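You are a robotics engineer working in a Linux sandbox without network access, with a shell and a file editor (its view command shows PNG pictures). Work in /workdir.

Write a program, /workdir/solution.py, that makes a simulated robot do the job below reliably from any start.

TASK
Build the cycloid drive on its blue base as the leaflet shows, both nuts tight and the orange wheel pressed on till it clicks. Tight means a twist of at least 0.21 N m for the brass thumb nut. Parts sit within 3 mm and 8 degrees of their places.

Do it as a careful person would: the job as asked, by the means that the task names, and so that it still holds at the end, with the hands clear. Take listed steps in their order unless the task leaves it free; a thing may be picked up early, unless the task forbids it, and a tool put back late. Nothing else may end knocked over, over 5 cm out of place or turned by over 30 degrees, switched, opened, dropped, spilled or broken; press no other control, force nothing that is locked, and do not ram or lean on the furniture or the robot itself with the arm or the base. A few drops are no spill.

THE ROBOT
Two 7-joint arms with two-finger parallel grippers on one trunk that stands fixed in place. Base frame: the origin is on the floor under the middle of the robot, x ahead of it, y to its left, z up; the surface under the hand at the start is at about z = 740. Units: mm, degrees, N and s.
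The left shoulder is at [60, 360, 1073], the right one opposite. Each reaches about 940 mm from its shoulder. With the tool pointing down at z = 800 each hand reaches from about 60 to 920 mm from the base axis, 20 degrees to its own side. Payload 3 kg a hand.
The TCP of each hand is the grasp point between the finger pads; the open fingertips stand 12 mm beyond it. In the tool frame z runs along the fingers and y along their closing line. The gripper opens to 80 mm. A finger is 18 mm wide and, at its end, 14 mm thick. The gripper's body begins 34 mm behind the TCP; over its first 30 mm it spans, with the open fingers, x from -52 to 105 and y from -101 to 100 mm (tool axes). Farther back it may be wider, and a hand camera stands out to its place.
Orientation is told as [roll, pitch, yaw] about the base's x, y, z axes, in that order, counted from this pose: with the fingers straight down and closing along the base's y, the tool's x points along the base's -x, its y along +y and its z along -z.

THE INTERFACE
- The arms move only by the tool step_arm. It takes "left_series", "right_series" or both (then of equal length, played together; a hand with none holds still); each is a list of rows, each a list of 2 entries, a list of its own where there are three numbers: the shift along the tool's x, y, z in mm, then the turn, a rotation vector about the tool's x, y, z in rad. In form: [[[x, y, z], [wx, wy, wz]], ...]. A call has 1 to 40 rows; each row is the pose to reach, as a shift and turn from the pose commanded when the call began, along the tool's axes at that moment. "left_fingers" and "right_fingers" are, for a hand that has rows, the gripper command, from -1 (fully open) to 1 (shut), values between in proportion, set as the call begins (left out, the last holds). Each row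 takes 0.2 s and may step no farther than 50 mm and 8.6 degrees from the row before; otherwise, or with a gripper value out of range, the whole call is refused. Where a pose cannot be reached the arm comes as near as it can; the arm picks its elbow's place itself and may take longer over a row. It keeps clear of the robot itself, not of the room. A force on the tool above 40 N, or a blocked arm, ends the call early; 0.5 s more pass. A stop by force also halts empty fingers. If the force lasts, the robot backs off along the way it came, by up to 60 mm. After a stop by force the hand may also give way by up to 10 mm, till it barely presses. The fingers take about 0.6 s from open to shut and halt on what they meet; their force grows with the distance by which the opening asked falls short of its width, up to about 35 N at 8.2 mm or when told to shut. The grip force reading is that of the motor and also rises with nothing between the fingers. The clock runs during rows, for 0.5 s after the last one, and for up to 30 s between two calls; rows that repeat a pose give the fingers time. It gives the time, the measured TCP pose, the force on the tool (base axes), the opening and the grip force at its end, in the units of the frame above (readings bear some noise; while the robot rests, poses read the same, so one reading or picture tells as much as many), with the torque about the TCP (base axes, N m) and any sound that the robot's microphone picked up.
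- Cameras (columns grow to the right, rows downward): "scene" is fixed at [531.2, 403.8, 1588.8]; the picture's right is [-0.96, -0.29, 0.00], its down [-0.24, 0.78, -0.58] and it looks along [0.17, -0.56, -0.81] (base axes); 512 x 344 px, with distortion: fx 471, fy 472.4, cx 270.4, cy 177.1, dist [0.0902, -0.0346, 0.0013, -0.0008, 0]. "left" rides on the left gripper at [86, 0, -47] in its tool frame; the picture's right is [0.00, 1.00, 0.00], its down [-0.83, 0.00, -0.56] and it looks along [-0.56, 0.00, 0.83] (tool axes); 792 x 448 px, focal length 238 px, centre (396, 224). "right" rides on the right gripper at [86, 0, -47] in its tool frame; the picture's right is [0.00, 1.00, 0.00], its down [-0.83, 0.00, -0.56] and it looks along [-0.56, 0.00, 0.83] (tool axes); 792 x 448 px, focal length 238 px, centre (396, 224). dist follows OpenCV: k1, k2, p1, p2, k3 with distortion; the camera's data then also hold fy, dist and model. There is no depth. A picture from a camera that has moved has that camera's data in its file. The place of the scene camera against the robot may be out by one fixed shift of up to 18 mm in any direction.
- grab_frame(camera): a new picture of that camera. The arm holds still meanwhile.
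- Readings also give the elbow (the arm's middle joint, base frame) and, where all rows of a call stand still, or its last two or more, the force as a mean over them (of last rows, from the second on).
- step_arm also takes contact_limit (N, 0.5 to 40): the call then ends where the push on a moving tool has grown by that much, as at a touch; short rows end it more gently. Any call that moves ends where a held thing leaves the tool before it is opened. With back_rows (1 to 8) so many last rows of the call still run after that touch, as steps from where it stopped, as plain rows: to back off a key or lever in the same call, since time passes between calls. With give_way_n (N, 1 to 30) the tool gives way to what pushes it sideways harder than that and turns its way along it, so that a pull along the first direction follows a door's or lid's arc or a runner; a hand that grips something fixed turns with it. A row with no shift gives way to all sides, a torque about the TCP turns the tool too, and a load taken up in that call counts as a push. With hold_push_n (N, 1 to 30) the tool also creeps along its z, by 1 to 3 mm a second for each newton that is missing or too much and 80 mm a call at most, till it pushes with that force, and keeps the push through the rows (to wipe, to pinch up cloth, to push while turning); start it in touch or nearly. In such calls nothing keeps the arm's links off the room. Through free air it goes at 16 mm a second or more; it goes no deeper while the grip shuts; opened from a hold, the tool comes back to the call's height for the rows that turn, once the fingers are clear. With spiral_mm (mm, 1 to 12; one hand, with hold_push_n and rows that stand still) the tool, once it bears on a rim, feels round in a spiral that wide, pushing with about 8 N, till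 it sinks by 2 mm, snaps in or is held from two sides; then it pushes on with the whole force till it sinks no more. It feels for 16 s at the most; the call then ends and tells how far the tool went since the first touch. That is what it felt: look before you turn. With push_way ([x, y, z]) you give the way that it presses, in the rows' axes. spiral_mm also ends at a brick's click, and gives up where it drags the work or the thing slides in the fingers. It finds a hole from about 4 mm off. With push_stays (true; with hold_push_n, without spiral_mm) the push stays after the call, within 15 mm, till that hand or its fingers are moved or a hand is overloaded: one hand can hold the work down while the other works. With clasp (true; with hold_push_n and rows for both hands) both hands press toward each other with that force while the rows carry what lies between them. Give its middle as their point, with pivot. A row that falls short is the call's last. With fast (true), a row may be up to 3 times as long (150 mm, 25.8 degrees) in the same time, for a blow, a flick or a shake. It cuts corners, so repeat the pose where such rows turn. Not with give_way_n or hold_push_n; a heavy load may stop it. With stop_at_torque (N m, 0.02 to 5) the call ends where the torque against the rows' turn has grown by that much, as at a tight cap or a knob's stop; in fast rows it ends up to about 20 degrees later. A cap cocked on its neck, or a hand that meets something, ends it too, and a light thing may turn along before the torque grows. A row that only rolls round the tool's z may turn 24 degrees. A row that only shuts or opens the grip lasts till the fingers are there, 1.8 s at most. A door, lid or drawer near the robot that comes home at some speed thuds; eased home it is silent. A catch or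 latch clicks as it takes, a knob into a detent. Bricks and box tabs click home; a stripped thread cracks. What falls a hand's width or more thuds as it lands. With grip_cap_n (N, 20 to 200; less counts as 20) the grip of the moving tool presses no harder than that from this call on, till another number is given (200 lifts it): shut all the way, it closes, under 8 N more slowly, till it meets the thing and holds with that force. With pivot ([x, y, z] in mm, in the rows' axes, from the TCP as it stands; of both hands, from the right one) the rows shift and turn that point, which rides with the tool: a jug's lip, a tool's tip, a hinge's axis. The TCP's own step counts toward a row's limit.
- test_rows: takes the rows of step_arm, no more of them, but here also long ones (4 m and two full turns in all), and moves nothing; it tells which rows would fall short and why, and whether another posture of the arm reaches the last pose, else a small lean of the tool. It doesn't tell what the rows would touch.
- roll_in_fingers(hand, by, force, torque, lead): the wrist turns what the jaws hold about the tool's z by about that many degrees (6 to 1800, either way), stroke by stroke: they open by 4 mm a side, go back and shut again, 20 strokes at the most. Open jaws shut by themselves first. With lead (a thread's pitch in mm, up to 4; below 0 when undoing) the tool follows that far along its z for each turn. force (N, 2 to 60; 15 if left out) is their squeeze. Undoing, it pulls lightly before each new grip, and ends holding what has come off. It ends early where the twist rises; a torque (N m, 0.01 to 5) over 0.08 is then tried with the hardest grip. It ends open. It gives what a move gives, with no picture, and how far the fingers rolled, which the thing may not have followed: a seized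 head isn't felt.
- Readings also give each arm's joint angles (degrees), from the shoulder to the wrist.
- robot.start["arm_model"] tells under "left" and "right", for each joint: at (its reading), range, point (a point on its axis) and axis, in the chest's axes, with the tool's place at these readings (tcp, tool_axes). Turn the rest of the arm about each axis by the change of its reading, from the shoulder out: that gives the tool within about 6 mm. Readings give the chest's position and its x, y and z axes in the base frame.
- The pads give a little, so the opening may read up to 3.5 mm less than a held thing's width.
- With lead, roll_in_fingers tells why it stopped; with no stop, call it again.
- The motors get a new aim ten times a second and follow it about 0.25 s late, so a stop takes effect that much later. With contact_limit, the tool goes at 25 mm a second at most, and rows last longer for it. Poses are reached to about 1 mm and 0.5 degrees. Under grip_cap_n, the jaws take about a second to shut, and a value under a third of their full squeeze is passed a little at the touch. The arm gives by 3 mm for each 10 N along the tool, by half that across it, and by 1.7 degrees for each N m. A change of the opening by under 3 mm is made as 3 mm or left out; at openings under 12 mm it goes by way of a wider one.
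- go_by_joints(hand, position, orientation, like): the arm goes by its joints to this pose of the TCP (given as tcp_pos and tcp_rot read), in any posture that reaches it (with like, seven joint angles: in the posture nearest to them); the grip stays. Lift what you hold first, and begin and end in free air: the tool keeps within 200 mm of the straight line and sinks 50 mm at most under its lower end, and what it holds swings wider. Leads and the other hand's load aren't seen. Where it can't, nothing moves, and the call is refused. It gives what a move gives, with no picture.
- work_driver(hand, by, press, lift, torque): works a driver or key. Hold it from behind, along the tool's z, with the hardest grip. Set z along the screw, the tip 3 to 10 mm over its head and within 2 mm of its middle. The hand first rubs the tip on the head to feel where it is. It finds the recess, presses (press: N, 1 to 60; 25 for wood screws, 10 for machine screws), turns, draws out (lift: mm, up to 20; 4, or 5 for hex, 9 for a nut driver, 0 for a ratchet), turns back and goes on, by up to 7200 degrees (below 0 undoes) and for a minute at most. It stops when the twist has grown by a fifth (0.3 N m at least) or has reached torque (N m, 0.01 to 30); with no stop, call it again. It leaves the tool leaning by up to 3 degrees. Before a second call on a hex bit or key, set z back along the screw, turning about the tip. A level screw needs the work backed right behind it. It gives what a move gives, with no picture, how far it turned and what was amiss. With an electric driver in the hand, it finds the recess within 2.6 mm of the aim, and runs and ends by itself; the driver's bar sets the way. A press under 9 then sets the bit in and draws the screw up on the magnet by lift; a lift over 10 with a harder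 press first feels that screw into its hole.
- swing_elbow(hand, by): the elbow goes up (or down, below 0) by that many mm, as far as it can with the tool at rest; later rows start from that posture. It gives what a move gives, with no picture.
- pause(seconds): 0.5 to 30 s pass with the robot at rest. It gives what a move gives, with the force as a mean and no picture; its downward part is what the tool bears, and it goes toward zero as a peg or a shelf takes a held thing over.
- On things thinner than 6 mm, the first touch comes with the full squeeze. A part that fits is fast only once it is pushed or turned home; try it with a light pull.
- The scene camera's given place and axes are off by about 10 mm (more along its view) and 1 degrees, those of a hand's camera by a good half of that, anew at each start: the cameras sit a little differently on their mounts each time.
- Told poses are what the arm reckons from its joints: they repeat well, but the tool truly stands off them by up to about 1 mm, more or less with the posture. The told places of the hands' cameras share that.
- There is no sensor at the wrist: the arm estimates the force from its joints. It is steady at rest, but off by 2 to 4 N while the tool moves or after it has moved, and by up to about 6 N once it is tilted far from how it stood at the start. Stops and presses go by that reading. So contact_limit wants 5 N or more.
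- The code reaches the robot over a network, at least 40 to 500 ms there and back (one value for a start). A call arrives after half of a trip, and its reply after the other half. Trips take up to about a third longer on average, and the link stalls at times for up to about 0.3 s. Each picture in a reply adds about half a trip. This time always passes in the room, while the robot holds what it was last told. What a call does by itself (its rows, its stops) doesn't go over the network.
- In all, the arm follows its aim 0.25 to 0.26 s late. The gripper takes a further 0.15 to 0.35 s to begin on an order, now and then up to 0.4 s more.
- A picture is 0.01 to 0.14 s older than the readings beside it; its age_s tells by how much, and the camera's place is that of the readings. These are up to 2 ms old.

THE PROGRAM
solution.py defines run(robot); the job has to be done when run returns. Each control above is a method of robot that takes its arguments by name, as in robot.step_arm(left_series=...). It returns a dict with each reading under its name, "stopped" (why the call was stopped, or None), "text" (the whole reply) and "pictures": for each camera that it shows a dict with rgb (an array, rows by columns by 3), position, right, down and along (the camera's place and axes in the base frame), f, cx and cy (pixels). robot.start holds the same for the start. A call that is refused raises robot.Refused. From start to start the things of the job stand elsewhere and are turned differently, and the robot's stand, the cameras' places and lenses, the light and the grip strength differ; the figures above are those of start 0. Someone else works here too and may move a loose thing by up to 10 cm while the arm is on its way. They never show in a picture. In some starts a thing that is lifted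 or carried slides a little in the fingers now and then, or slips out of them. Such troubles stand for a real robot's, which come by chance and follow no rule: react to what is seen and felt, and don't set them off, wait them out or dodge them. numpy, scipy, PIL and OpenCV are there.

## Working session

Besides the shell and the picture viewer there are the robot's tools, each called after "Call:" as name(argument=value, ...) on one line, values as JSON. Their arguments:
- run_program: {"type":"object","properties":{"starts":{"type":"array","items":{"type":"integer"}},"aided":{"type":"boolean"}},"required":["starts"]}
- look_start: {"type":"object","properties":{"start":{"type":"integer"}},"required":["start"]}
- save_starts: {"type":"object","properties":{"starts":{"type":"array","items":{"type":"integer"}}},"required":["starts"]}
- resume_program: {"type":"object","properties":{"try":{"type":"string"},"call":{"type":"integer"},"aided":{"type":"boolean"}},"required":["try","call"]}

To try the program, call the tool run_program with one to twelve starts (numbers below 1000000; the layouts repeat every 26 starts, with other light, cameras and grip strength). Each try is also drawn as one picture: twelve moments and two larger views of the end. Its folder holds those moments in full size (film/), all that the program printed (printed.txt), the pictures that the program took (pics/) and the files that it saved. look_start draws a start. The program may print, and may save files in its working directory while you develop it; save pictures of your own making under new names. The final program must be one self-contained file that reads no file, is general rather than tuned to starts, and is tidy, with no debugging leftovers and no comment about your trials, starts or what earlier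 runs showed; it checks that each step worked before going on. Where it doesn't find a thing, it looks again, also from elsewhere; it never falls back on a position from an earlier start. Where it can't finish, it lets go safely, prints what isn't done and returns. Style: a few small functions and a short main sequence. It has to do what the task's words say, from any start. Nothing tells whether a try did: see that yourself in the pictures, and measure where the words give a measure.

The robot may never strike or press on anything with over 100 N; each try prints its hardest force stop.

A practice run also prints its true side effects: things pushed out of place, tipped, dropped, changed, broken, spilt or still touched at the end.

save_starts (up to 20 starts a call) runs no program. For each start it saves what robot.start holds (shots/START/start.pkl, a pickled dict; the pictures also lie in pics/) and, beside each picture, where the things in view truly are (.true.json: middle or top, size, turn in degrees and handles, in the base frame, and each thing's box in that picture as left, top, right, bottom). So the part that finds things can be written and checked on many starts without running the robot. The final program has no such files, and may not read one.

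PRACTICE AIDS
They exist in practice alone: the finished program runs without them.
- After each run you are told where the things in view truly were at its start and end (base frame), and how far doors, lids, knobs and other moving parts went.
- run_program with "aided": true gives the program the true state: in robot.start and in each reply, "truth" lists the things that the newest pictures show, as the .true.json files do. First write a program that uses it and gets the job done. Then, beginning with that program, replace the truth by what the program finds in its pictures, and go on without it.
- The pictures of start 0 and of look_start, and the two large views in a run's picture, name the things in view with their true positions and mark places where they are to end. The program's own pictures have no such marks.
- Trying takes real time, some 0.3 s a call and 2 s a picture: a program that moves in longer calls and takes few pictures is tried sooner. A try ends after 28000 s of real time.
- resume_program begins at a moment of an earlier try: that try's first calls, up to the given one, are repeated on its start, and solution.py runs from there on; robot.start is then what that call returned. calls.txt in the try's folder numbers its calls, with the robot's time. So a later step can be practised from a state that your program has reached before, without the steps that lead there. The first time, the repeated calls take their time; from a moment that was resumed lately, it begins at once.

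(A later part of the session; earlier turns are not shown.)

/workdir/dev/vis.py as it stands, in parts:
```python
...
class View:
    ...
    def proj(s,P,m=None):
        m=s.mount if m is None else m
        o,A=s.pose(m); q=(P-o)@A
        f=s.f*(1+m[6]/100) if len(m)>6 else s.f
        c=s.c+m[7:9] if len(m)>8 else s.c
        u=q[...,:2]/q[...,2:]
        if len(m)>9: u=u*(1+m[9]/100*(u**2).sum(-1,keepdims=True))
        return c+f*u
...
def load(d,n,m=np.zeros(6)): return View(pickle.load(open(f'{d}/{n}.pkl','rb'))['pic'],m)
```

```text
right go [640.  25. 815.] err [0.2 0.4 0.7] [ 0.  -0.1  0.3] F [1.4, -1.3, 0.8] open 80.1 0.0 None [30.5, 44.8, 3.7, 91.0, -3.8, 44.2, 35.5]
right go [640.  25. 900.] err [-0.1 -0.1  0.2] [ 0.1 -0.2  0.3] F [-0.1, 0.0, -0.6] open 80.1 0.1 None [30.1, 36.5, 4.2, 91.6, -3.1, 51.8, 35.1]
right go [ 520. -430. 1000.] err [-1.4  1.6 -0.9] [ 0.1 -0.  -0.2] F [-0.3, -1.0, 0.0] open 80.1 0.0 None [3.3, -9.1, -11.7, 140.2, -2.3, 48.6, -6.6]
left go [680. -25. 920.] err [-0.2  0.3 -1.7] [0.5 0.2 0.3] F [-1.2, -0.2, -0.6] open 80.1 0.0 None [27.1, 42.0, 6.5, 79.2, -5.3, 59.6, 14.9]

start 23: the program ran to its end; ended at 14 s after 13 calls; force stops 0; side effects: none; picture: runs/007_start23/film.png
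truly, at the start (base frame, mm): ring roller middle [845.0, 65.0, 755.0], turned -90.0 degrees; ring roller middle [845.0, 13.0, 755.0], turned -90.0 degrees; ring roller middle [845.0, -39.0, 755.0], turned -90.0 degrees; ring roller middle [793.0, 65.0, 755.0], turned -90.0 degrees; ring roller middle [793.0, 13.0, 755.0], turned -90.0 degrees; ring roller middle [793.0, -39.0, 755.0], turned -90.0 degrees; bridge spacer middle [735.0, 65.0, 759.0], turned -90.0 degrees; bridge spacer middle [735.0, 13.0, 759.0], turned -90.0 degrees; eccentric cam middle [735.0, -39.0, 755.0], turned -90.0 degrees; cam bearing middle [635.0, 60.0, 754.0], turned 180.0 degrees; lobed disc middle [818.0, -349.0, 755.0], turned 12.0 degrees; output hub middle [683.0, -316.0, 771.0], turned 99.0 degrees; bearing bridge middle [640.0, -175.0, 760.0], turned -90.0 degrees; top bearing middle [697.0, -205.0, 751.0], turned -98.0 degrees; brass thumb nut middle [630.0, 0.0, 753.0], turned 180.0 degrees; brass thumb nut middle [670.0, -50.0, 753.0], turned 180.0 degrees
truly, at the end (base frame, mm): ring roller middle [845.0, 65.0, 755.0], turned -90.0 degrees; ring roller middle [845.0, 13.0, 755.0], turned -90.0 degrees; ring roller middle [845.0, -39.0, 755.0], turned -90.0 degrees; ring roller middle [793.0, 65.0, 755.0], turned -90.0 degrees; ring roller middle [793.0, 13.0, 755.0], turned -90.0 degrees; ring roller middle [793.0, -39.0, 755.0], turned -90.0 degrees; bridge spacer middle [735.0, 65.0, 759.0], turned -90.0 degrees; bridge spacer middle [735.0, 13.0, 759.0], turned -90.0 degrees; eccentric cam middle [735.0, -39.0, 755.0], turned -90.0 degrees; cam bearing middle [635.0, 60.0, 754.0], turned 180.0 degrees; lobed disc middle [818.0, -349.0, 755.0], turned 12.0 degrees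; output hub middle [683.0, -316.0, 771.0], turned 99.0 degrees; bearing bridge middle [640.0, -175.0, 760.0], turned -90.0 degrees; top bearing middle [697.0, -205.0, 751.0], turned -98.0 degrees; brass thumb nut middle [630.0, 0.0, 753.0], turned 180.0 degrees; brass thumb nut middle [670.0, -50.0, 753.0], turned 180.0 degrees
left go [ 450.  430. 1050.] err [-0.3  0.5  0.3] [-0.2 -0.2 -0.2] F [1.0, 0.0, -0.7] open 80.0 0.1 None [-2.9, -25.5, -7.2, 147.8, -3.4, 57.4, -7.7]
right go [ 680. -345.  895.] err [0.5 0.3 0.4] [0.  0.1 0. ] F [0.1, 0.6, 0.0] open 80.0 0.1 None [1.9, 25.1, -0.5, 111.3, 0.4, 43.7, 1.1]
right go [ 770. -175.  900.] err [-0.2 -0.2 -0.4] [-0.2  0.1 -0.1] F [-0.9, -0.2, 0.1] open 80.0 0.1 None [13.3, 43.8, 1.8, 78.8, -1.6, 57.6, 15.6]
right go [680. -25. 895.] err [-0.3 -1.2  0.4] [-0.1 -0.3  0.1] F [0.2, 0.2, -1.1] open 80.0 0.0 None [25.3, 38.3, 3.8, 89.2, -3.3, 52.4, 30.1]
right go [640.  25. 815.] err [-0.5  1.3  0.4] [0.4 0.1 0.1] F [0.5, 0.9, -0.1] open 80.0 0.0 None [29.9, 44.8, 4.4, 91.0, -3.9, 44.3, 35.7]
right go [640.  25. 900.] err [-0.1  0.  -0.2] [-0.1 -0.   0.2] F [0.2, 0.9, -1.4] open 80.0 0.0 None [29.7, 36.6, 4.6, 91.3, -3.6, 52.2, 35.5]
right go [ 520. -430. 1000.] err [-2.4  1.   0.2] [ 0.1  0.1 -0.2] F [1.0, 1.4, -0.2] open 80.0 0.0 None [2.7, -9.2, -11.3, 140.2, -2.2, 49.0, -6.8]
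left go [680. -25. 920.] err [ 0.4  0.3 -2.2] [0.5 0.4 0.1] F [-0.2, -1.3, 2.2] open 80.0 0.0 None [23.6, 42.6, 11.2, 78.9, -8.9, 59.9, 16.5]

start 24: the program ran to its end; ended at 19 s after 13 calls; force stops 0; side effects: none; picture: runs/007_start24/film.png
truly, at the start (base frame, mm): ring roller middle [845.0, 65.0, 755.0], turned -90.0 degrees; ring roller middle [845.0, 13.0, 755.0], turned -90.0 degrees; ring roller middle [845.0, -39.0, 755.0], turned -90.0 degrees; ring roller middle [793.0, 65.0, 755.0], turned -90.0 degrees; ring roller middle [793.0, 13.0, 755.0], turned -90.0 degrees; ring roller middle [793.0, -39.0, 755.0], turned -90.0 degrees; bridge spacer middle [735.0, 65.0, 759.0], turned -90.0 degrees; bridge spacer middle [735.0, 13.0, 759.0], turned -90.0 degrees; eccentric cam middle [735.0, -39.0, 755.0], turned -90.0 degrees; cam bearing middle [635.0, 60.0, 754.0], turned 180.0 degrees; lobed disc middle [835.0, -413.0, 755.0], turned 18.0 degrees; output hub middle [698.0, -322.0, 771.0], turned -21.0 degrees; bearing bridge middle [640.0, -175.0, 760.0], turned -90.0 degrees; top bearing middle [696.0, -116.0, 751.0], turned 57.0 degrees; brass thumb nut middle [630.0, 0.0, 753.0], turned 180.0 degrees; brass thumb nut middle [670.0, -50.0, 753.0], turned 180.0 degrees
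truly, at the end (base frame, mm): ring roller middle [845.0, 65.0, 755.0], turned -90.0 degrees; ring roller middle [845.0, 13.0, 755.0], turned -90.0 degrees; ring roller middle [845.0, -39.0, 755.0], turned -90.0 degrees; ring roller middle [793.0, 65.0, 755.0], turned -90.0 degrees; ring roller middle [793.0, 13.0, 755.0], turned -90.0 degrees; ring roller middle [793.0, -39.0, 755.0], turned -90.0 degrees; bridge spacer middle [735.0, 65.0, 759.0], turned -90.0 degrees; bridge spacer middle [735.0, 13.0, 759.0], turned -90.0 degrees; eccentric cam middle [735.0, -39.0, 755.0], turned -90.0 degrees; cam bearing middle [635.0, 60.0, 754.0], turned 180.0 degrees; lobed disc middle [835.0, -413.0, 755.0], turned 18.0 degrees; output hub middle [698.0, -322.0, 771.0], turned -21.0 degrees; bearing bridge middle [640.0, -175.0, 760.0], turned -90.0 degrees; top bearing middle [696.0, -116.0, 751.0], turned 57.0 degrees; brass thumb nut middle [630.0, 0.0, 753.0], turned 180.0 degrees; brass thumb nut middle [670.0, -50.0, 753.0], turned 180.0 degrees
left go [ 450.  430. 1050.] err [0.1 0.6 0.1] [-0.2  0.  -0.1] F [-1.3, -0.2, 0.2] open 80.0 0.0 None [4.9, -26.0, -14.6, 147.6, -7.3, 57.9, -4.5]
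right go [ 680. -345.  895.] err [-0.8  0.   0.4] [0.1 0.2 0.1] F [0.0, 1.4, 0.2] open 80.0 0.0 None [1.5, 25.0, -0.1, 111.5, 0.2, 43.6, 1.2]
right go [ 770. -175.  900.] err [ 0.6 -1.2  0.2] [0. 0. 0.] F [1.0, 0.4, 0.1] open 80.0 0.0 None [12.9, 43.8, 2.2, 78.9, -1.8, 57.4, 15.4]
right go [680. -25. 895.] err [ 0.6  0.1 -0.5] [-0.2 -0.2 -0. ] F [0.4, 0.8, 0.0] open 80.0 0.0 None [25.1, 38.7, 4.1, 88.8, -3.6, 52.6, 30.5]
right go [640.  25. 815.] err [-0.2  1.2 -0.1] [ 0.2  0.1 -0.1] F [0.5, 1.5, -0.1] open 80.0 0.0 None [29.8, 44.9, 4.5, 90.8, -4.2, 44.4, 36.1]
right go [640.  25. 900.] err [0.3 0.1 0.1] [-0.3 -0.2 -0.1] F [0.9, 0.6, -0.6] open 80.0 0.1 None [29.6, 36.6, 4.8, 91.3, -4.0, 52.2, 36.0]
right go [ 520. -430. 1000.] err [ 0.3 -0.9 -1.5] [0.1 0.2 0.1] F [0.2, 1.8, -0.4] open 80.0 0.2 None [2.3, -8.5, -10.9, 139.7, -2.0, 48.9, -7.3]
left go [680. -25. 920.] err [ 0.   0.1 -1.7] [0.3 0.2 0.1] F [-1.4, 1.1, 0.6] open 80.0 0.1 None [28.2, 41.9, 4.9, 79.3, -4.0, 59.3, 14.0]
```

```bash
cd /workdir; ls runs; cat > dev/t13.py <<'E'
import pickle,glob,numpy as np
from PIL import Image
ds=sorted(d for d in glob.glob('runs/*') if glob.glob(d+'/sv2.pkl'))
ims=[pickle.load(open(d+'/sv2.pkl','rb'))['pic']['rgb'][20:330,130:660] for d in ds]
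Image.fromarray(np.vstack([np.hstack(ims[i:i+3]) for i in range(0,12,3)])).save('pics/a.png')
E
python3 dev/t13.py
```

```text
003_start0
004_start0
005_start0
006_start0
007_start0
007_start1
007_start10
007_start12
007_start17
007_start23
007_start24
007_start3
007_start4
007_start5
007_start6
007_start8
```

```bash
cd /workdir; ls; ls dev runs; cat dev/lib0.py; cat dev/vis.py; cat dev/geo.py
```

```text
dev
pics
runs
shots
solution.py
start0
dev:
ba0.pkl
geo.py
lib0.py
show.py
sp.py
t1.py
t10.py
t11.py
t12.py
t13.py
t2.py
t3.py
t4.py
t5.py
t6.py
t7.py
t8.py
t9.py
t9b.py
tri.py
vis.py

runs:
003_start0
004_start0
005_start0
006_start0
007_start0
007_start1
007_start10
007_start12
007_start17
007_start23
007_start24
007_start3
007_start4
007_start5
007_start6
007_start8
import numpy as np, pickle
from scipy.spatial.transform import Rotation as Rot
R0=np.diag([-1.,1,-1])
def rot(r=0,p=0,y=0): return Rot.from_euler('xyz',[r,p,y],degrees=True).as_matrix()@R0
def att(az=0,tilt=0,spin=0): return Rot.from_euler('ZYZ',[az,-tilt,spin],degrees=True).as_matrix()@R0
class Arm:
    def __init__(s,robot,side):
        s.r=robot; s.side=side; s.last=robot.start; s.n=0
    @property
    def pos(s): return np.array(s.last[s.side+'_tcp_pos'],float)
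    @property
    def R(s): return rot(*s.last[s.side+'_tcp_rot'])
    def go(s,pos=None,R=None,step=45,fingers=None,hold=0,**kw):
        p0,Rc=s.pos,s.R
        pos=p0 if pos is None else np.array(pos,float); R=Rc if R is None else R
        d=Rc.T@(pos-p0); w=Rot.from_matrix(Rc.T@R).as_rotvec()
        n=int(max(1,np.ceil(np.linalg.norm(d)/step),np.ceil(np.degrees(np.linalg.norm(w))/8)))
        rows=[[list(d*k/n),list(w*k/n)] for k in range(1,n+1)]
        rows+=rows[-1:]*hold
        a={s.side+'_series':rows}
        if fingers is not None: a[s.side+'_fingers']=fingers
        s.last=s.r.step_arm(**a,**kw)
        e=np.degrees(Rot.from_matrix(s.R@R.T).as_rotvec())
        print(s.side,'go',np.round(pos,1),'err',np.round(s.pos-pos,1),np.round(e,1),'F',s.last[s.side+'_ft_force'],'open',s.last[s.side+'_opening'],s.last[s.side+'_finger_force'],s.last['stopped'],s.last[s.side+'_joint angles'])
        return s.last
    def snap(s,name,cam=None):
        o=s.r.grab_frame(camera=cam or s.side)
        pic=o['pictures'][cam or s.side]
        pickle.dump(dict(pic=pic,tcp=s.pos,R=s.R,truth=o.get('truth'),read={k:v for k,v in o.items() if k not in('pictures','truth')}),open(name+'.pkl','wb'))
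        return pic
    def view(s,target,dist,R,name):
        along=R@np.array([-0.5622,0,0.827]); cam=np.array(target)-dist*along
        s.go(cam-R@np.array([86,0,-47.]),R); return s.snap(name)
import numpy as np, cv2, pickle
from scipy.spatial.transform import Rotation as Rot
from scipy.optimize import least_squares
from scipy.ndimage import map_coordinates
class View:
    def __init__(s,pic,mount=np.zeros(6)):
        s.rgb=pic['rgb']; s.img=cv2.GaussianBlur(pic['rgb'].astype(np.float32),(0,0),0.6)
        s.o=np.array(pic['position'],float); s.A=Rot.from_matrix(np.array([pic['right'],pic['down'],pic['along']]).T).as_matrix()
        s.f=pic['f']; s.c=np.array([pic['cx'],pic['cy']]); s.mount=mount
    def pose(s,m=None):
        m=s.mount if m is None else m
        return s.o+s.A@m[:3], s.A@Rot.from_rotvec(np.radians(m[3:6])).as_matrix()
    def proj(s,P,m=None):
        m=s.mount if m is None else m
        o,A=s.pose(m); q=(P-o)@A
        f=s.f*(1+m[6]/100) if len(m)>6 else s.f
        c=s.c+m[7:9] if len(m)>8 else s.c
        u=q[...,:2]/q[...,2:]
        if len(m)>9: u=u*(1+m[9]/100*(u**2).sum(-1,keepdims=True))
        return c+f*u
    def ortho(s,c,z,half,res,img=None):
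        g=np.arange(-half,half+1e-6,res); X,Y=np.meshgrid(c[0]-g,c[1]-g,indexing='ij')
        uv=s.proj(np.dstack([X,Y,np.full_like(X,z)])).astype(np.float32)
        return cv2.remap(s.rgb if img is None else img,uv[...,0],uv[...,1],cv2.INTER_CUBIC)
def circle(c,r,n=48):
    a=np.arange(n)*2*np.pi/n; u=np.c_[np.cos(a),np.sin(a),0*a]
    return np.array(c)+r*u, u
def seek(v,P,N,reach,m=None):
    T=np.c_[-N[:,1],N[:,0],0*N[:,0]]
    p=v.proj(P,m); t=v.proj(P+0.1*T,m)-p; n=np.c_[t[:,1],-t[:,0]]; n/=np.linalg.norm(n,axis=1,keepdims=True)
    k=np.arange(-reach-0.5,reach+0.51,0.25); q=p[:,None]+k[None,:,None]*n[:,None]
    pr=np.stack([map_coordinates(v.img[...,c],[q[...,1],q[...,0]],order=1,mode='nearest') for c in range(3)],-1)
    g=np.linalg.norm(pr[:,4:]-pr[:,:-4],axis=2); kk=k[2:-2]
    i=np.argmax(g*np.exp(-0.5*(kk/reach)**2),1); r=np.arange(len(P))
    w=np.clip(g-0.6*g[r,i][:,None],0,None)*(abs(kk[None]-kk[i][:,None])<1.3)
    d=(w*kk).sum(1)/(w.sum(1)+1e-9)
    ok=(p>3).all(1)&(p<[788,444]).all(1)
    return p+d[:,None]*n,n,np.clip(g[r,i]/25,0,1)*ok
def load(d,n,m=np.zeros(6)): return View(pickle.load(open(f'{d}/{n}.pkl','rb'))['pic'],m)
import numpy as np, json, pickle
from scipy.spatial.transform import Rotation as Rot
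from scipy.optimize import least_squares
R0=np.diag([-1.,1,-1])
def rot(r=0,p=0,y=0): return Rot.from_euler('xyz',[r,p,y],degrees=True).as_matrix()@R0
def ray(c,u,v): 
    d=np.array(c['along'])+np.array(c['right'])*(u-c['cx'])/c['f']+np.array(c['down'])*(v-c['cy'])/c['f']; return np.array(c['position']),d/np.linalg.norm(d)
def tri(rays):
    A=sum(np.eye(3)-np.outer(d,d) for o,d in rays); b=sum((np.eye(3)-np.outer(d,d))@o for o,d in rays)
    p=np.linalg.solve(A,b); return p,[np.linalg.norm(np.cross(p-o,d)) for o,d in rays]
def fk(m,q):
    T=np.eye(4)
    for p,a,q0,qq in zip(m['point'],m['axis'],m['at'],q):
        R=Rot.from_rotvec(np.array(a)*np.radians(qq-q0)).as_matrix(); M=np.eye(4); M[:3,:3]=R; M[:3,3]=np.array(p)-R@p; T=T@M
    return T[:3,:3]@m['tcp']+T[:3,3]+[0,0,1073], T[:3,:3]@np.array(m['tool_axes']).T
def ik(m,p,R,q0=None):
    lo,hi=np.array(m['range']).T
    def f(q):
        a,B=fk(m,q); return np.r_[a-p,300*Rot.from_matrix(B.T@R).as_rotvec(),0.002*(q-m['at'])]
    r=least_squares(f,np.clip(m['at'] if q0 is None else q0,lo+1,hi-1),bounds=(lo,hi)); return r.x,np.linalg.norm(r.fun[:6])
```

View /workdir/pics/a.png

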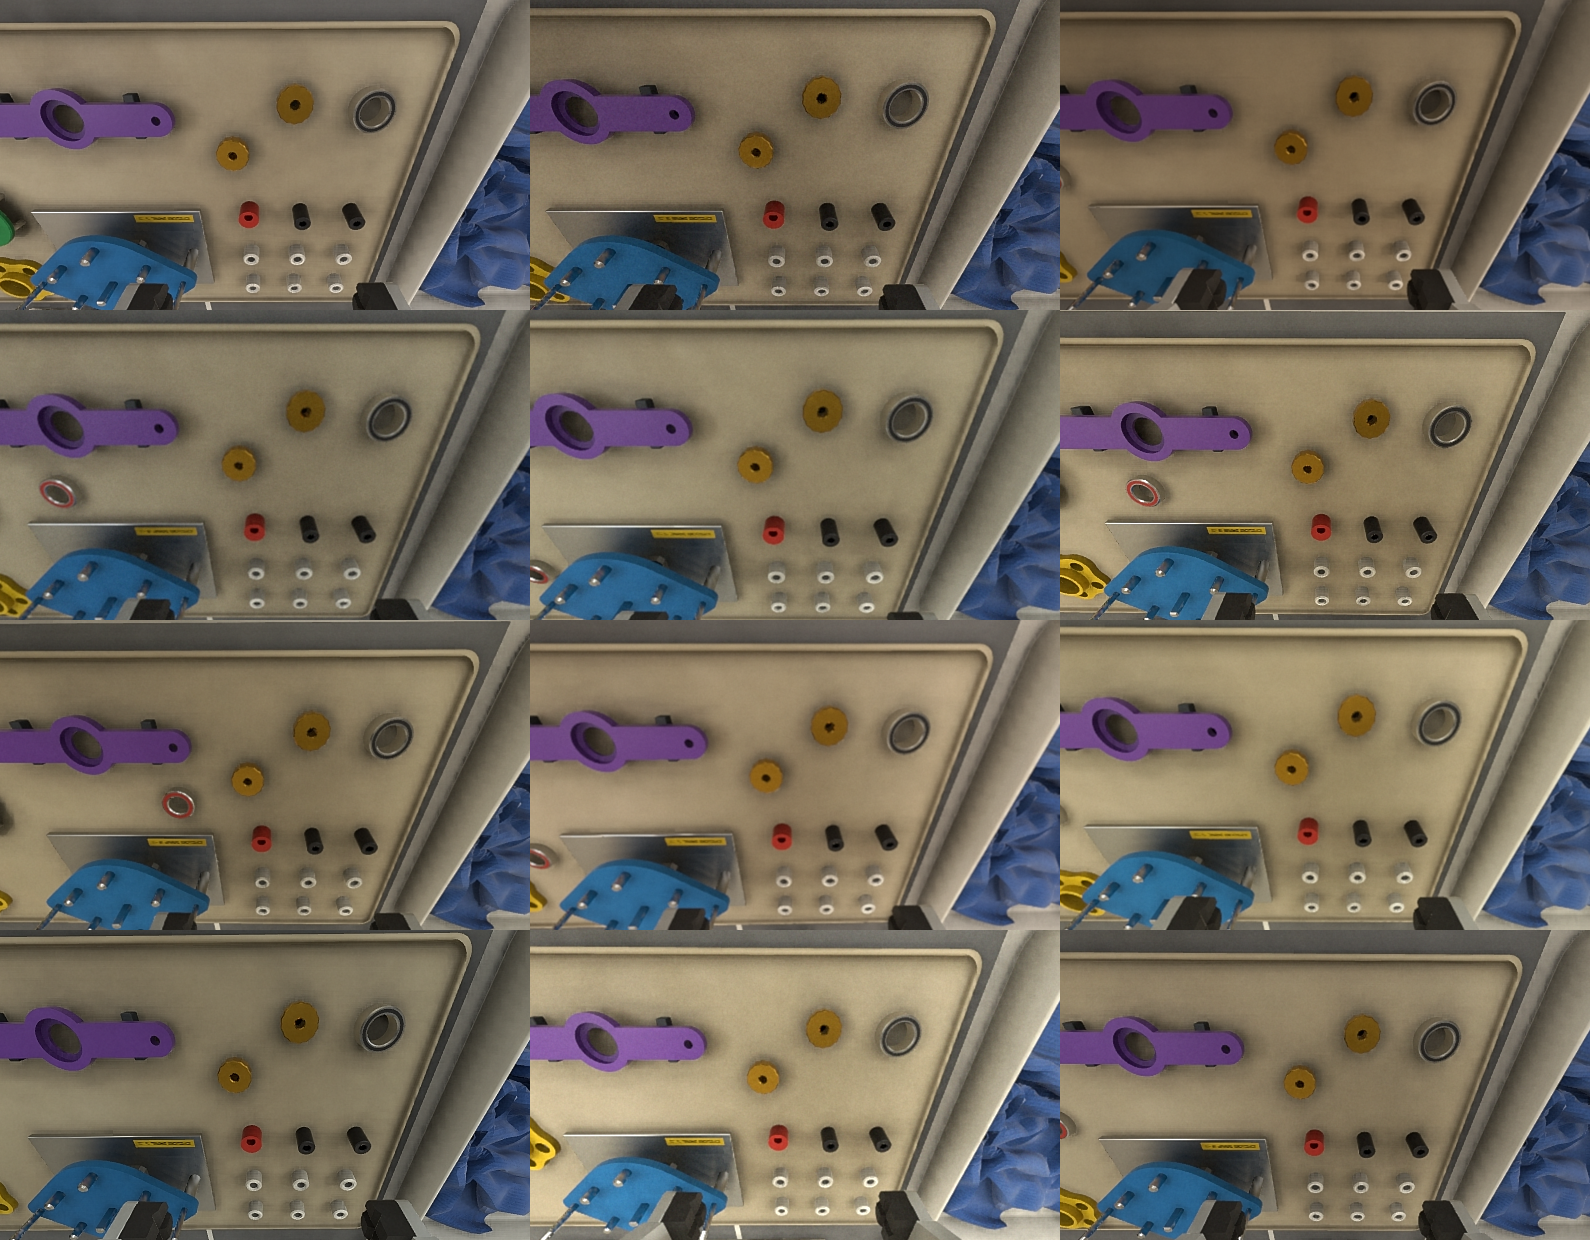

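```bash
cd /workdir; cat dev/sp.py; cat solution.py | tail -30; python dev/sp.py pics/a.png 1 0,0,792,448 2 0 runs/007_start0 g0 g1 g2 g3; python -c "
import pickle
for n in ['g0','g1','g2','g3']:
    d=pickle.load(open(f'runs/007_start0/{n}.pkl','rb')); print({k:v for k,v in d['pic'].items() if k!='rgb'}, d['tcp'],d['R'].round(2))
"; grep -n "go" runs/007_start0/printed.txt | cut -c1-200
```

```text
import sys, pickle, numpy as np
from PIL import Image
# sp.py out scale crop cols rot dir names...
out,sc,crop,cols,ro,d=sys.argv[1],float(sys.argv[2]),sys.argv[3],int(sys.argv[4]),int(sys.argv[5]),sys.argv[6]
ims=[]
for f in sys.argv[7:]:
    im=Image.fromarray(pickle.load(open(f'{d}/{f}.pkl','rb'))['pic']['rgb'])
    if crop!='-': im=im.crop(tuple(map(int,crop.split(','))))
    if ro: im=im.rotate(180)
    ims.append(np.array(im.resize((int(im.width*sc),int(im.height*sc)),Image.LANCZOS)))
while len(ims)%cols: ims.append(np.zeros_like(ims[0]))
Image.fromarray(np.vstack([np.hstack(ims[i:i+cols]) for i in range(0,len(ims),cols)])).save(out)
        a={s.side+'_series':rows}
        if fingers is not None: a[s.side+'_fingers']=fingers
        s.last=s.r.step_arm(**a,**kw)
        e=np.degrees(Rot.from_matrix(s.R@R.T).as_rotvec())
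        print(s.side,'go',np.round(pos,1),'err',np.round(s.pos-pos,1),np.round(e,1),'F',s.last[s.side+'_ft_force'],'open',s.last[s.side+'_opening'],s.last[s.side+'_finger_force'],s.last['stopped'],s.last[s.side+'_joint angles'])
        return s.last
    def snap(s,name,cam=None):
        o=s.r.grab_frame(camera=cam or s.side)
        pic=o['pictures'][cam or s.side]
        pickle.dump(dict(pic=pic,tcp=s.pos,R=s.R,truth=o.get('truth'),read={k:v for k,v in o.items() if k not in('pictures','truth')}),open(name+'.pkl','wb'))
        return pic
    def view(s,target,dist,R,name):
        along=R@np.array([-0.5622,0,0.827]); cam=np.array(target)-dist*along
        s.go(cam-R@np.array([86,0,-47.]),R); return s.snap(name)
def run(robot):
    a=Arm(robot,'right'); l=Arm(robot,'left')
    y0=[t['centre'][1] for t in robot.start['truth'] if t['name']=='bearing bridge'][0]
    l.go([450,430,1050],att(0,0,0))
    a.go([680,y0-170,895],att(0,0,0)); a.snap('sv0')
    a.go([770,y0,900],att(0,0,0)); a.snap('sv1')
    a.go([680,y0+150,895],att(0,0,0)); a.snap('sv2')
    a.go([640,y0+200,815],att(0,0,0)); a.snap('sv3')
    a.go([640,y0+200,900],att(0,0,0))
    a.go([520,-430,1000],att(0,0,0))
    l.go([680,y0+150,920],att(-20,0,0)); l.snap('lv0')
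    if abs(robot.start['left_tcp_pos'][0]-485)<0.5:
        l.go([560,100,1000],att(-90,56,0))
        for k,spin in enumerate((0,90,180,-90)):
            if spin==-90: a.go([560,-100,960],att(0,0,45))
            a.go([560,-100,960],att(0,0,spin)); l.last=a.last; l.snap(f'g{k}'); 
{'position': array([558.5, 187.2, 955.3]), 'right': array([ 1.    ,  0.0072, -0.0022]), 'down': array([0.0022, 0.0044, 1.    ]), 'along': array([ 0.0072, -1.    ,  0.0044]), 'f': 237.9, 'cx': 396.0, 'cy': 224.0, 'age_s': 0.082} [ 559.5  100.2 1000. ] [[-0.    1.    0.  ]
 [ 0.56  0.01 -0.83]
 [-0.83 -0.   -0.56]]
{'position': array([558.5, 187. , 955.3]), 'right': array([ 1.    ,  0.0071, -0.0022]), 'down': array([0.0022, 0.0044, 1.    ]), 'along': array([ 0.0071, -1.    ,  0.0044]), 'f': 237.9, 'cx': 396.0, 'cy': 224.0, 'age_s': 0.082} [ 559.5  100.1 1000. ] [[-0.    1.    0.  ]
 [ 0.56  0.01 -0.83]
 [-0.83 -0.   -0.56]]
{'position': array([558.5, 187. , 955.3]), 'right': array([ 1.    ,  0.0071, -0.0022]), 'down': array([0.0022, 0.0044, 1.    ]), 'along': array([ 0.0071, -1.    ,  0.0044]), 'f': 237.9, 'cx': 396.0, 'cy': 224.0, 'age_s': 0.072} [559.6 100.1 999.9] [[-0.    1.    0.  ]
 [ 0.56  0.01 -0.83]
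 [-0.83 -0.   -0.56]]
{'position': array([558.5, 187. , 955.3]), 'right': array([ 1.    ,  0.0071, -0.0022]), 'down': array([0.0022, 0.0044, 1.    ]), 'along': array([ 0.0071, -1.    ,  0.0044]), 'f': 237.9, 'cx': 396.0, 'cy': 224.0, 'age_s': 0.067} [ 559.5  100.1 1000. ] [[-0.    1.    0.  ]
 [ 0.56  0.01 -0.83]
 [-0.83 -0.   -0.56]]
1:left go [ 450.  430. 1050.] err [0.1 0.8 0.4] [-0.3 -0.1 -0.1] F [1.7, -3.0, -0.7] open 80.0 0.1 None [-3.7, -25.3, -6.4, 147.7, -2.9, 57.5, -8.0]
2:right go [ 680. -295.  895.] err [0.2 0.5 0. ] [ 0.   0.2 -0.1] F [0.2, -0.2, 0.2] open 80.0 0.0 None [6.4, 25.7, -0.4, 110.5, 0.4, 44.0, 5.8]
3:right go [ 770. -125.  900.] err [-0.3 -0.6 -0.3] [-0.2  0.2 -0.1] F [0.2, -0.2, 0.5] open 80.0 0.2 None [17.2, 46.9, 1.6, 73.4, -1.6, 60.0, 19.2]
4:right go [680.  25. 895.] err [-0.1  0.   0.5] [ 0.  -0.6  0.1] F [0.5, -0.6, 0.3] open 80.0 0.1 None [29.3, 43.0, 3.4, 81.0, -3.2, 55.6, 33.5]
5:right go [640.  75. 815.] err [-1.3  1.   0.6] [ 0.1 -0.1  0.1] F [0.7, 1.0, 0.8] open 80.0 0.1 None [34.0, 49.7, 3.8, 81.9, -3.8, 48.4, 38.9]
6:right go [640.  75. 900.] err [ 0.7 -1.3 -0.6] [ 0.1  0.2 -0. ] F [0.7, -0.7, -0.5] open 80.0 0.1 None [33.5, 42.0, 4.3, 82.0, -3.2, 56.2, 38.4]
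7:right go [ 520. -430. 1000.] err [-0.5  0.5  0.2] [0.3 0.2 0.1] F [1.2, 0.5, -1.3] open 80.0 0.1 None [3.9, -8.8, -12.5, 139.7, -2.1, 49.2, -7.2]
8:left go [680.  25. 920.] err [ 0.4  0.1 -2.7] [ 0.4  0.1 -0.1] F [1.4, -2.0, -0.1] open 80.0 0.0 None [19.6, 37.3, 10.9, 88.0, -8.2, 55.7, 12.9]
9:left go [ 560.  100. 1000.] err [-0.8 -0.6  0. ] [ 0.1 -0.2  0.3] F [0.8, -0.2, -0.5] open 80.0 0.0 None [-58.2, 24.5, 78.6, 131.9, 53.4, 37.2, -116.6]
10:right go [ 560. -100.  960.] err [ 0.9  0.6 -1.8] [-0.3  0.1 -0.2] F [1.4, -0.6, -1.7] open 80.0 0.1 None [21.1, 11.0, 6.6, 122.2, -2.0, 47.1, 29.1]
11:right go [ 560. -100.  960.] err [ 0.6 -0.5  0.4] [-0.2 -0.2  0.1] F [0.4, 1.1, 0.7] open 80.0 0.2 None [12.9, 10.8, 14.8, 122.6, -4.2, 47.0, -59.7]
12:right go [ 560. -100.  960.] err [0.5 0.  0.5] [0.2 0.  0.1] F [1.1, -0.3, 1.0] open 80.0 0.0 None [4.4, 11.4, 23.6, 122.6, -5.9, 47.0, -148.5]
13:right go [ 560. -100.  960.] err [-0.2  0.1 -0.2] [ 0.2  0.1 -0.2] F [0.8, 0.0, -0.5] open 80.0 0.0 None [16.1, 10.7, 11.6, 122.6, -2.6, 46.9, -15.6]
14:right go [ 560. -100.  960.] err [-0.6  0.5 -0.3] [-0.3 -0.  -0. ] F [1.1, -0.1, -1.1] open 80.0 0.0 None [27.3, 10.5, 0.4, 122.5, -0.5, 47.2, 118.0]
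```

View /workdir/pics/a.png

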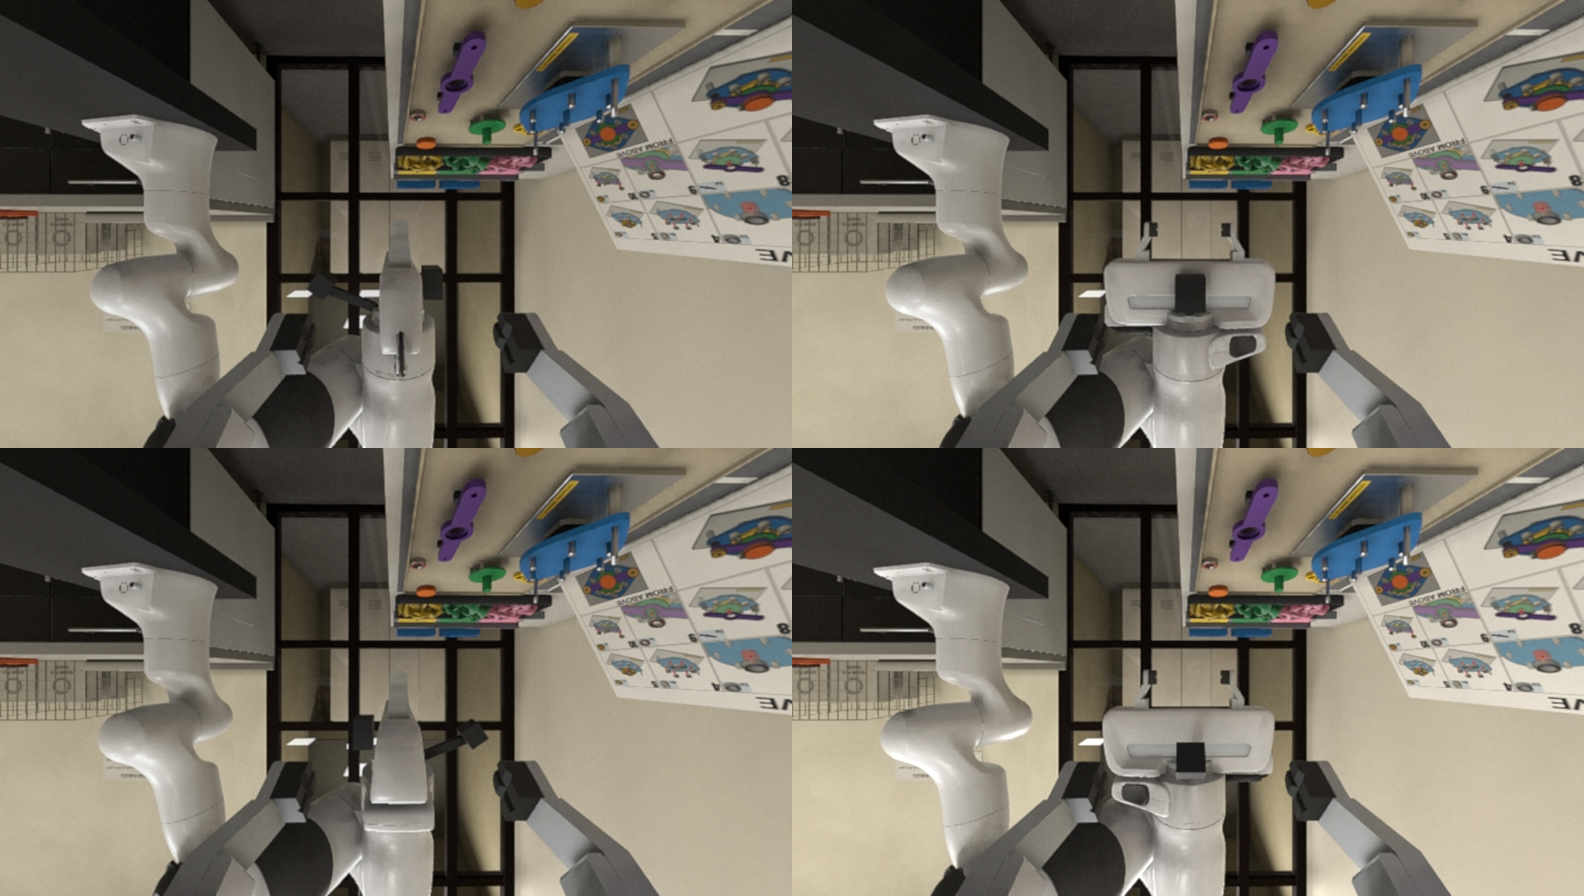

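```bash
cd /workdir; cat > dev/t14.py <<'E'
import sys; sys.path.insert(0,'dev')
from vis import *
from PIL import Image
ims=[]
for n in ['g0','g1']:
    v=load('runs/007_start0',n)
    res=0.4
    xs=np.arange(-130,130,res); zs=np.arange(200,-40,-res)
    X,Z=np.meshgrid(560+xs,960+zs)
    uv=v.proj(np.dstack([X,np.full_like(X,-100),Z])).astype(np.float32)
    im=cv2.remap(v.rgb,uv[...,0],uv[...,1],cv2.INTER_CUBIC)
    im=np.clip(255*(im/255)**0.6,0,255).astype(np.uint8)
    for x in range(-120,121,20):
        cv2.line(im,(int((x+130)/res),0),(int((x+130)/res),im.shape[0]),(255,0,0) if x==0 else (0,160,255),1); cv2.putText(im,str(x),(int((x+130)/res),12),0,0.4,(255,255,0))
    for z in range(-20,200,20):
        cv2.line(im,(0,int((200-z)/res)),(im.shape[1],int((200-z)/res)),(255,0,0) if z==0 else (0,160,255),1); cv2.putText(im,str(z),(0,int((200-z)/res)),0,0.4,(255,255,0))
    ims.append(im)
Image.fromarray(np.hstack(ims)).save('pics/a.png')
E
python dev/t14.py
```

```text
(no output)
```

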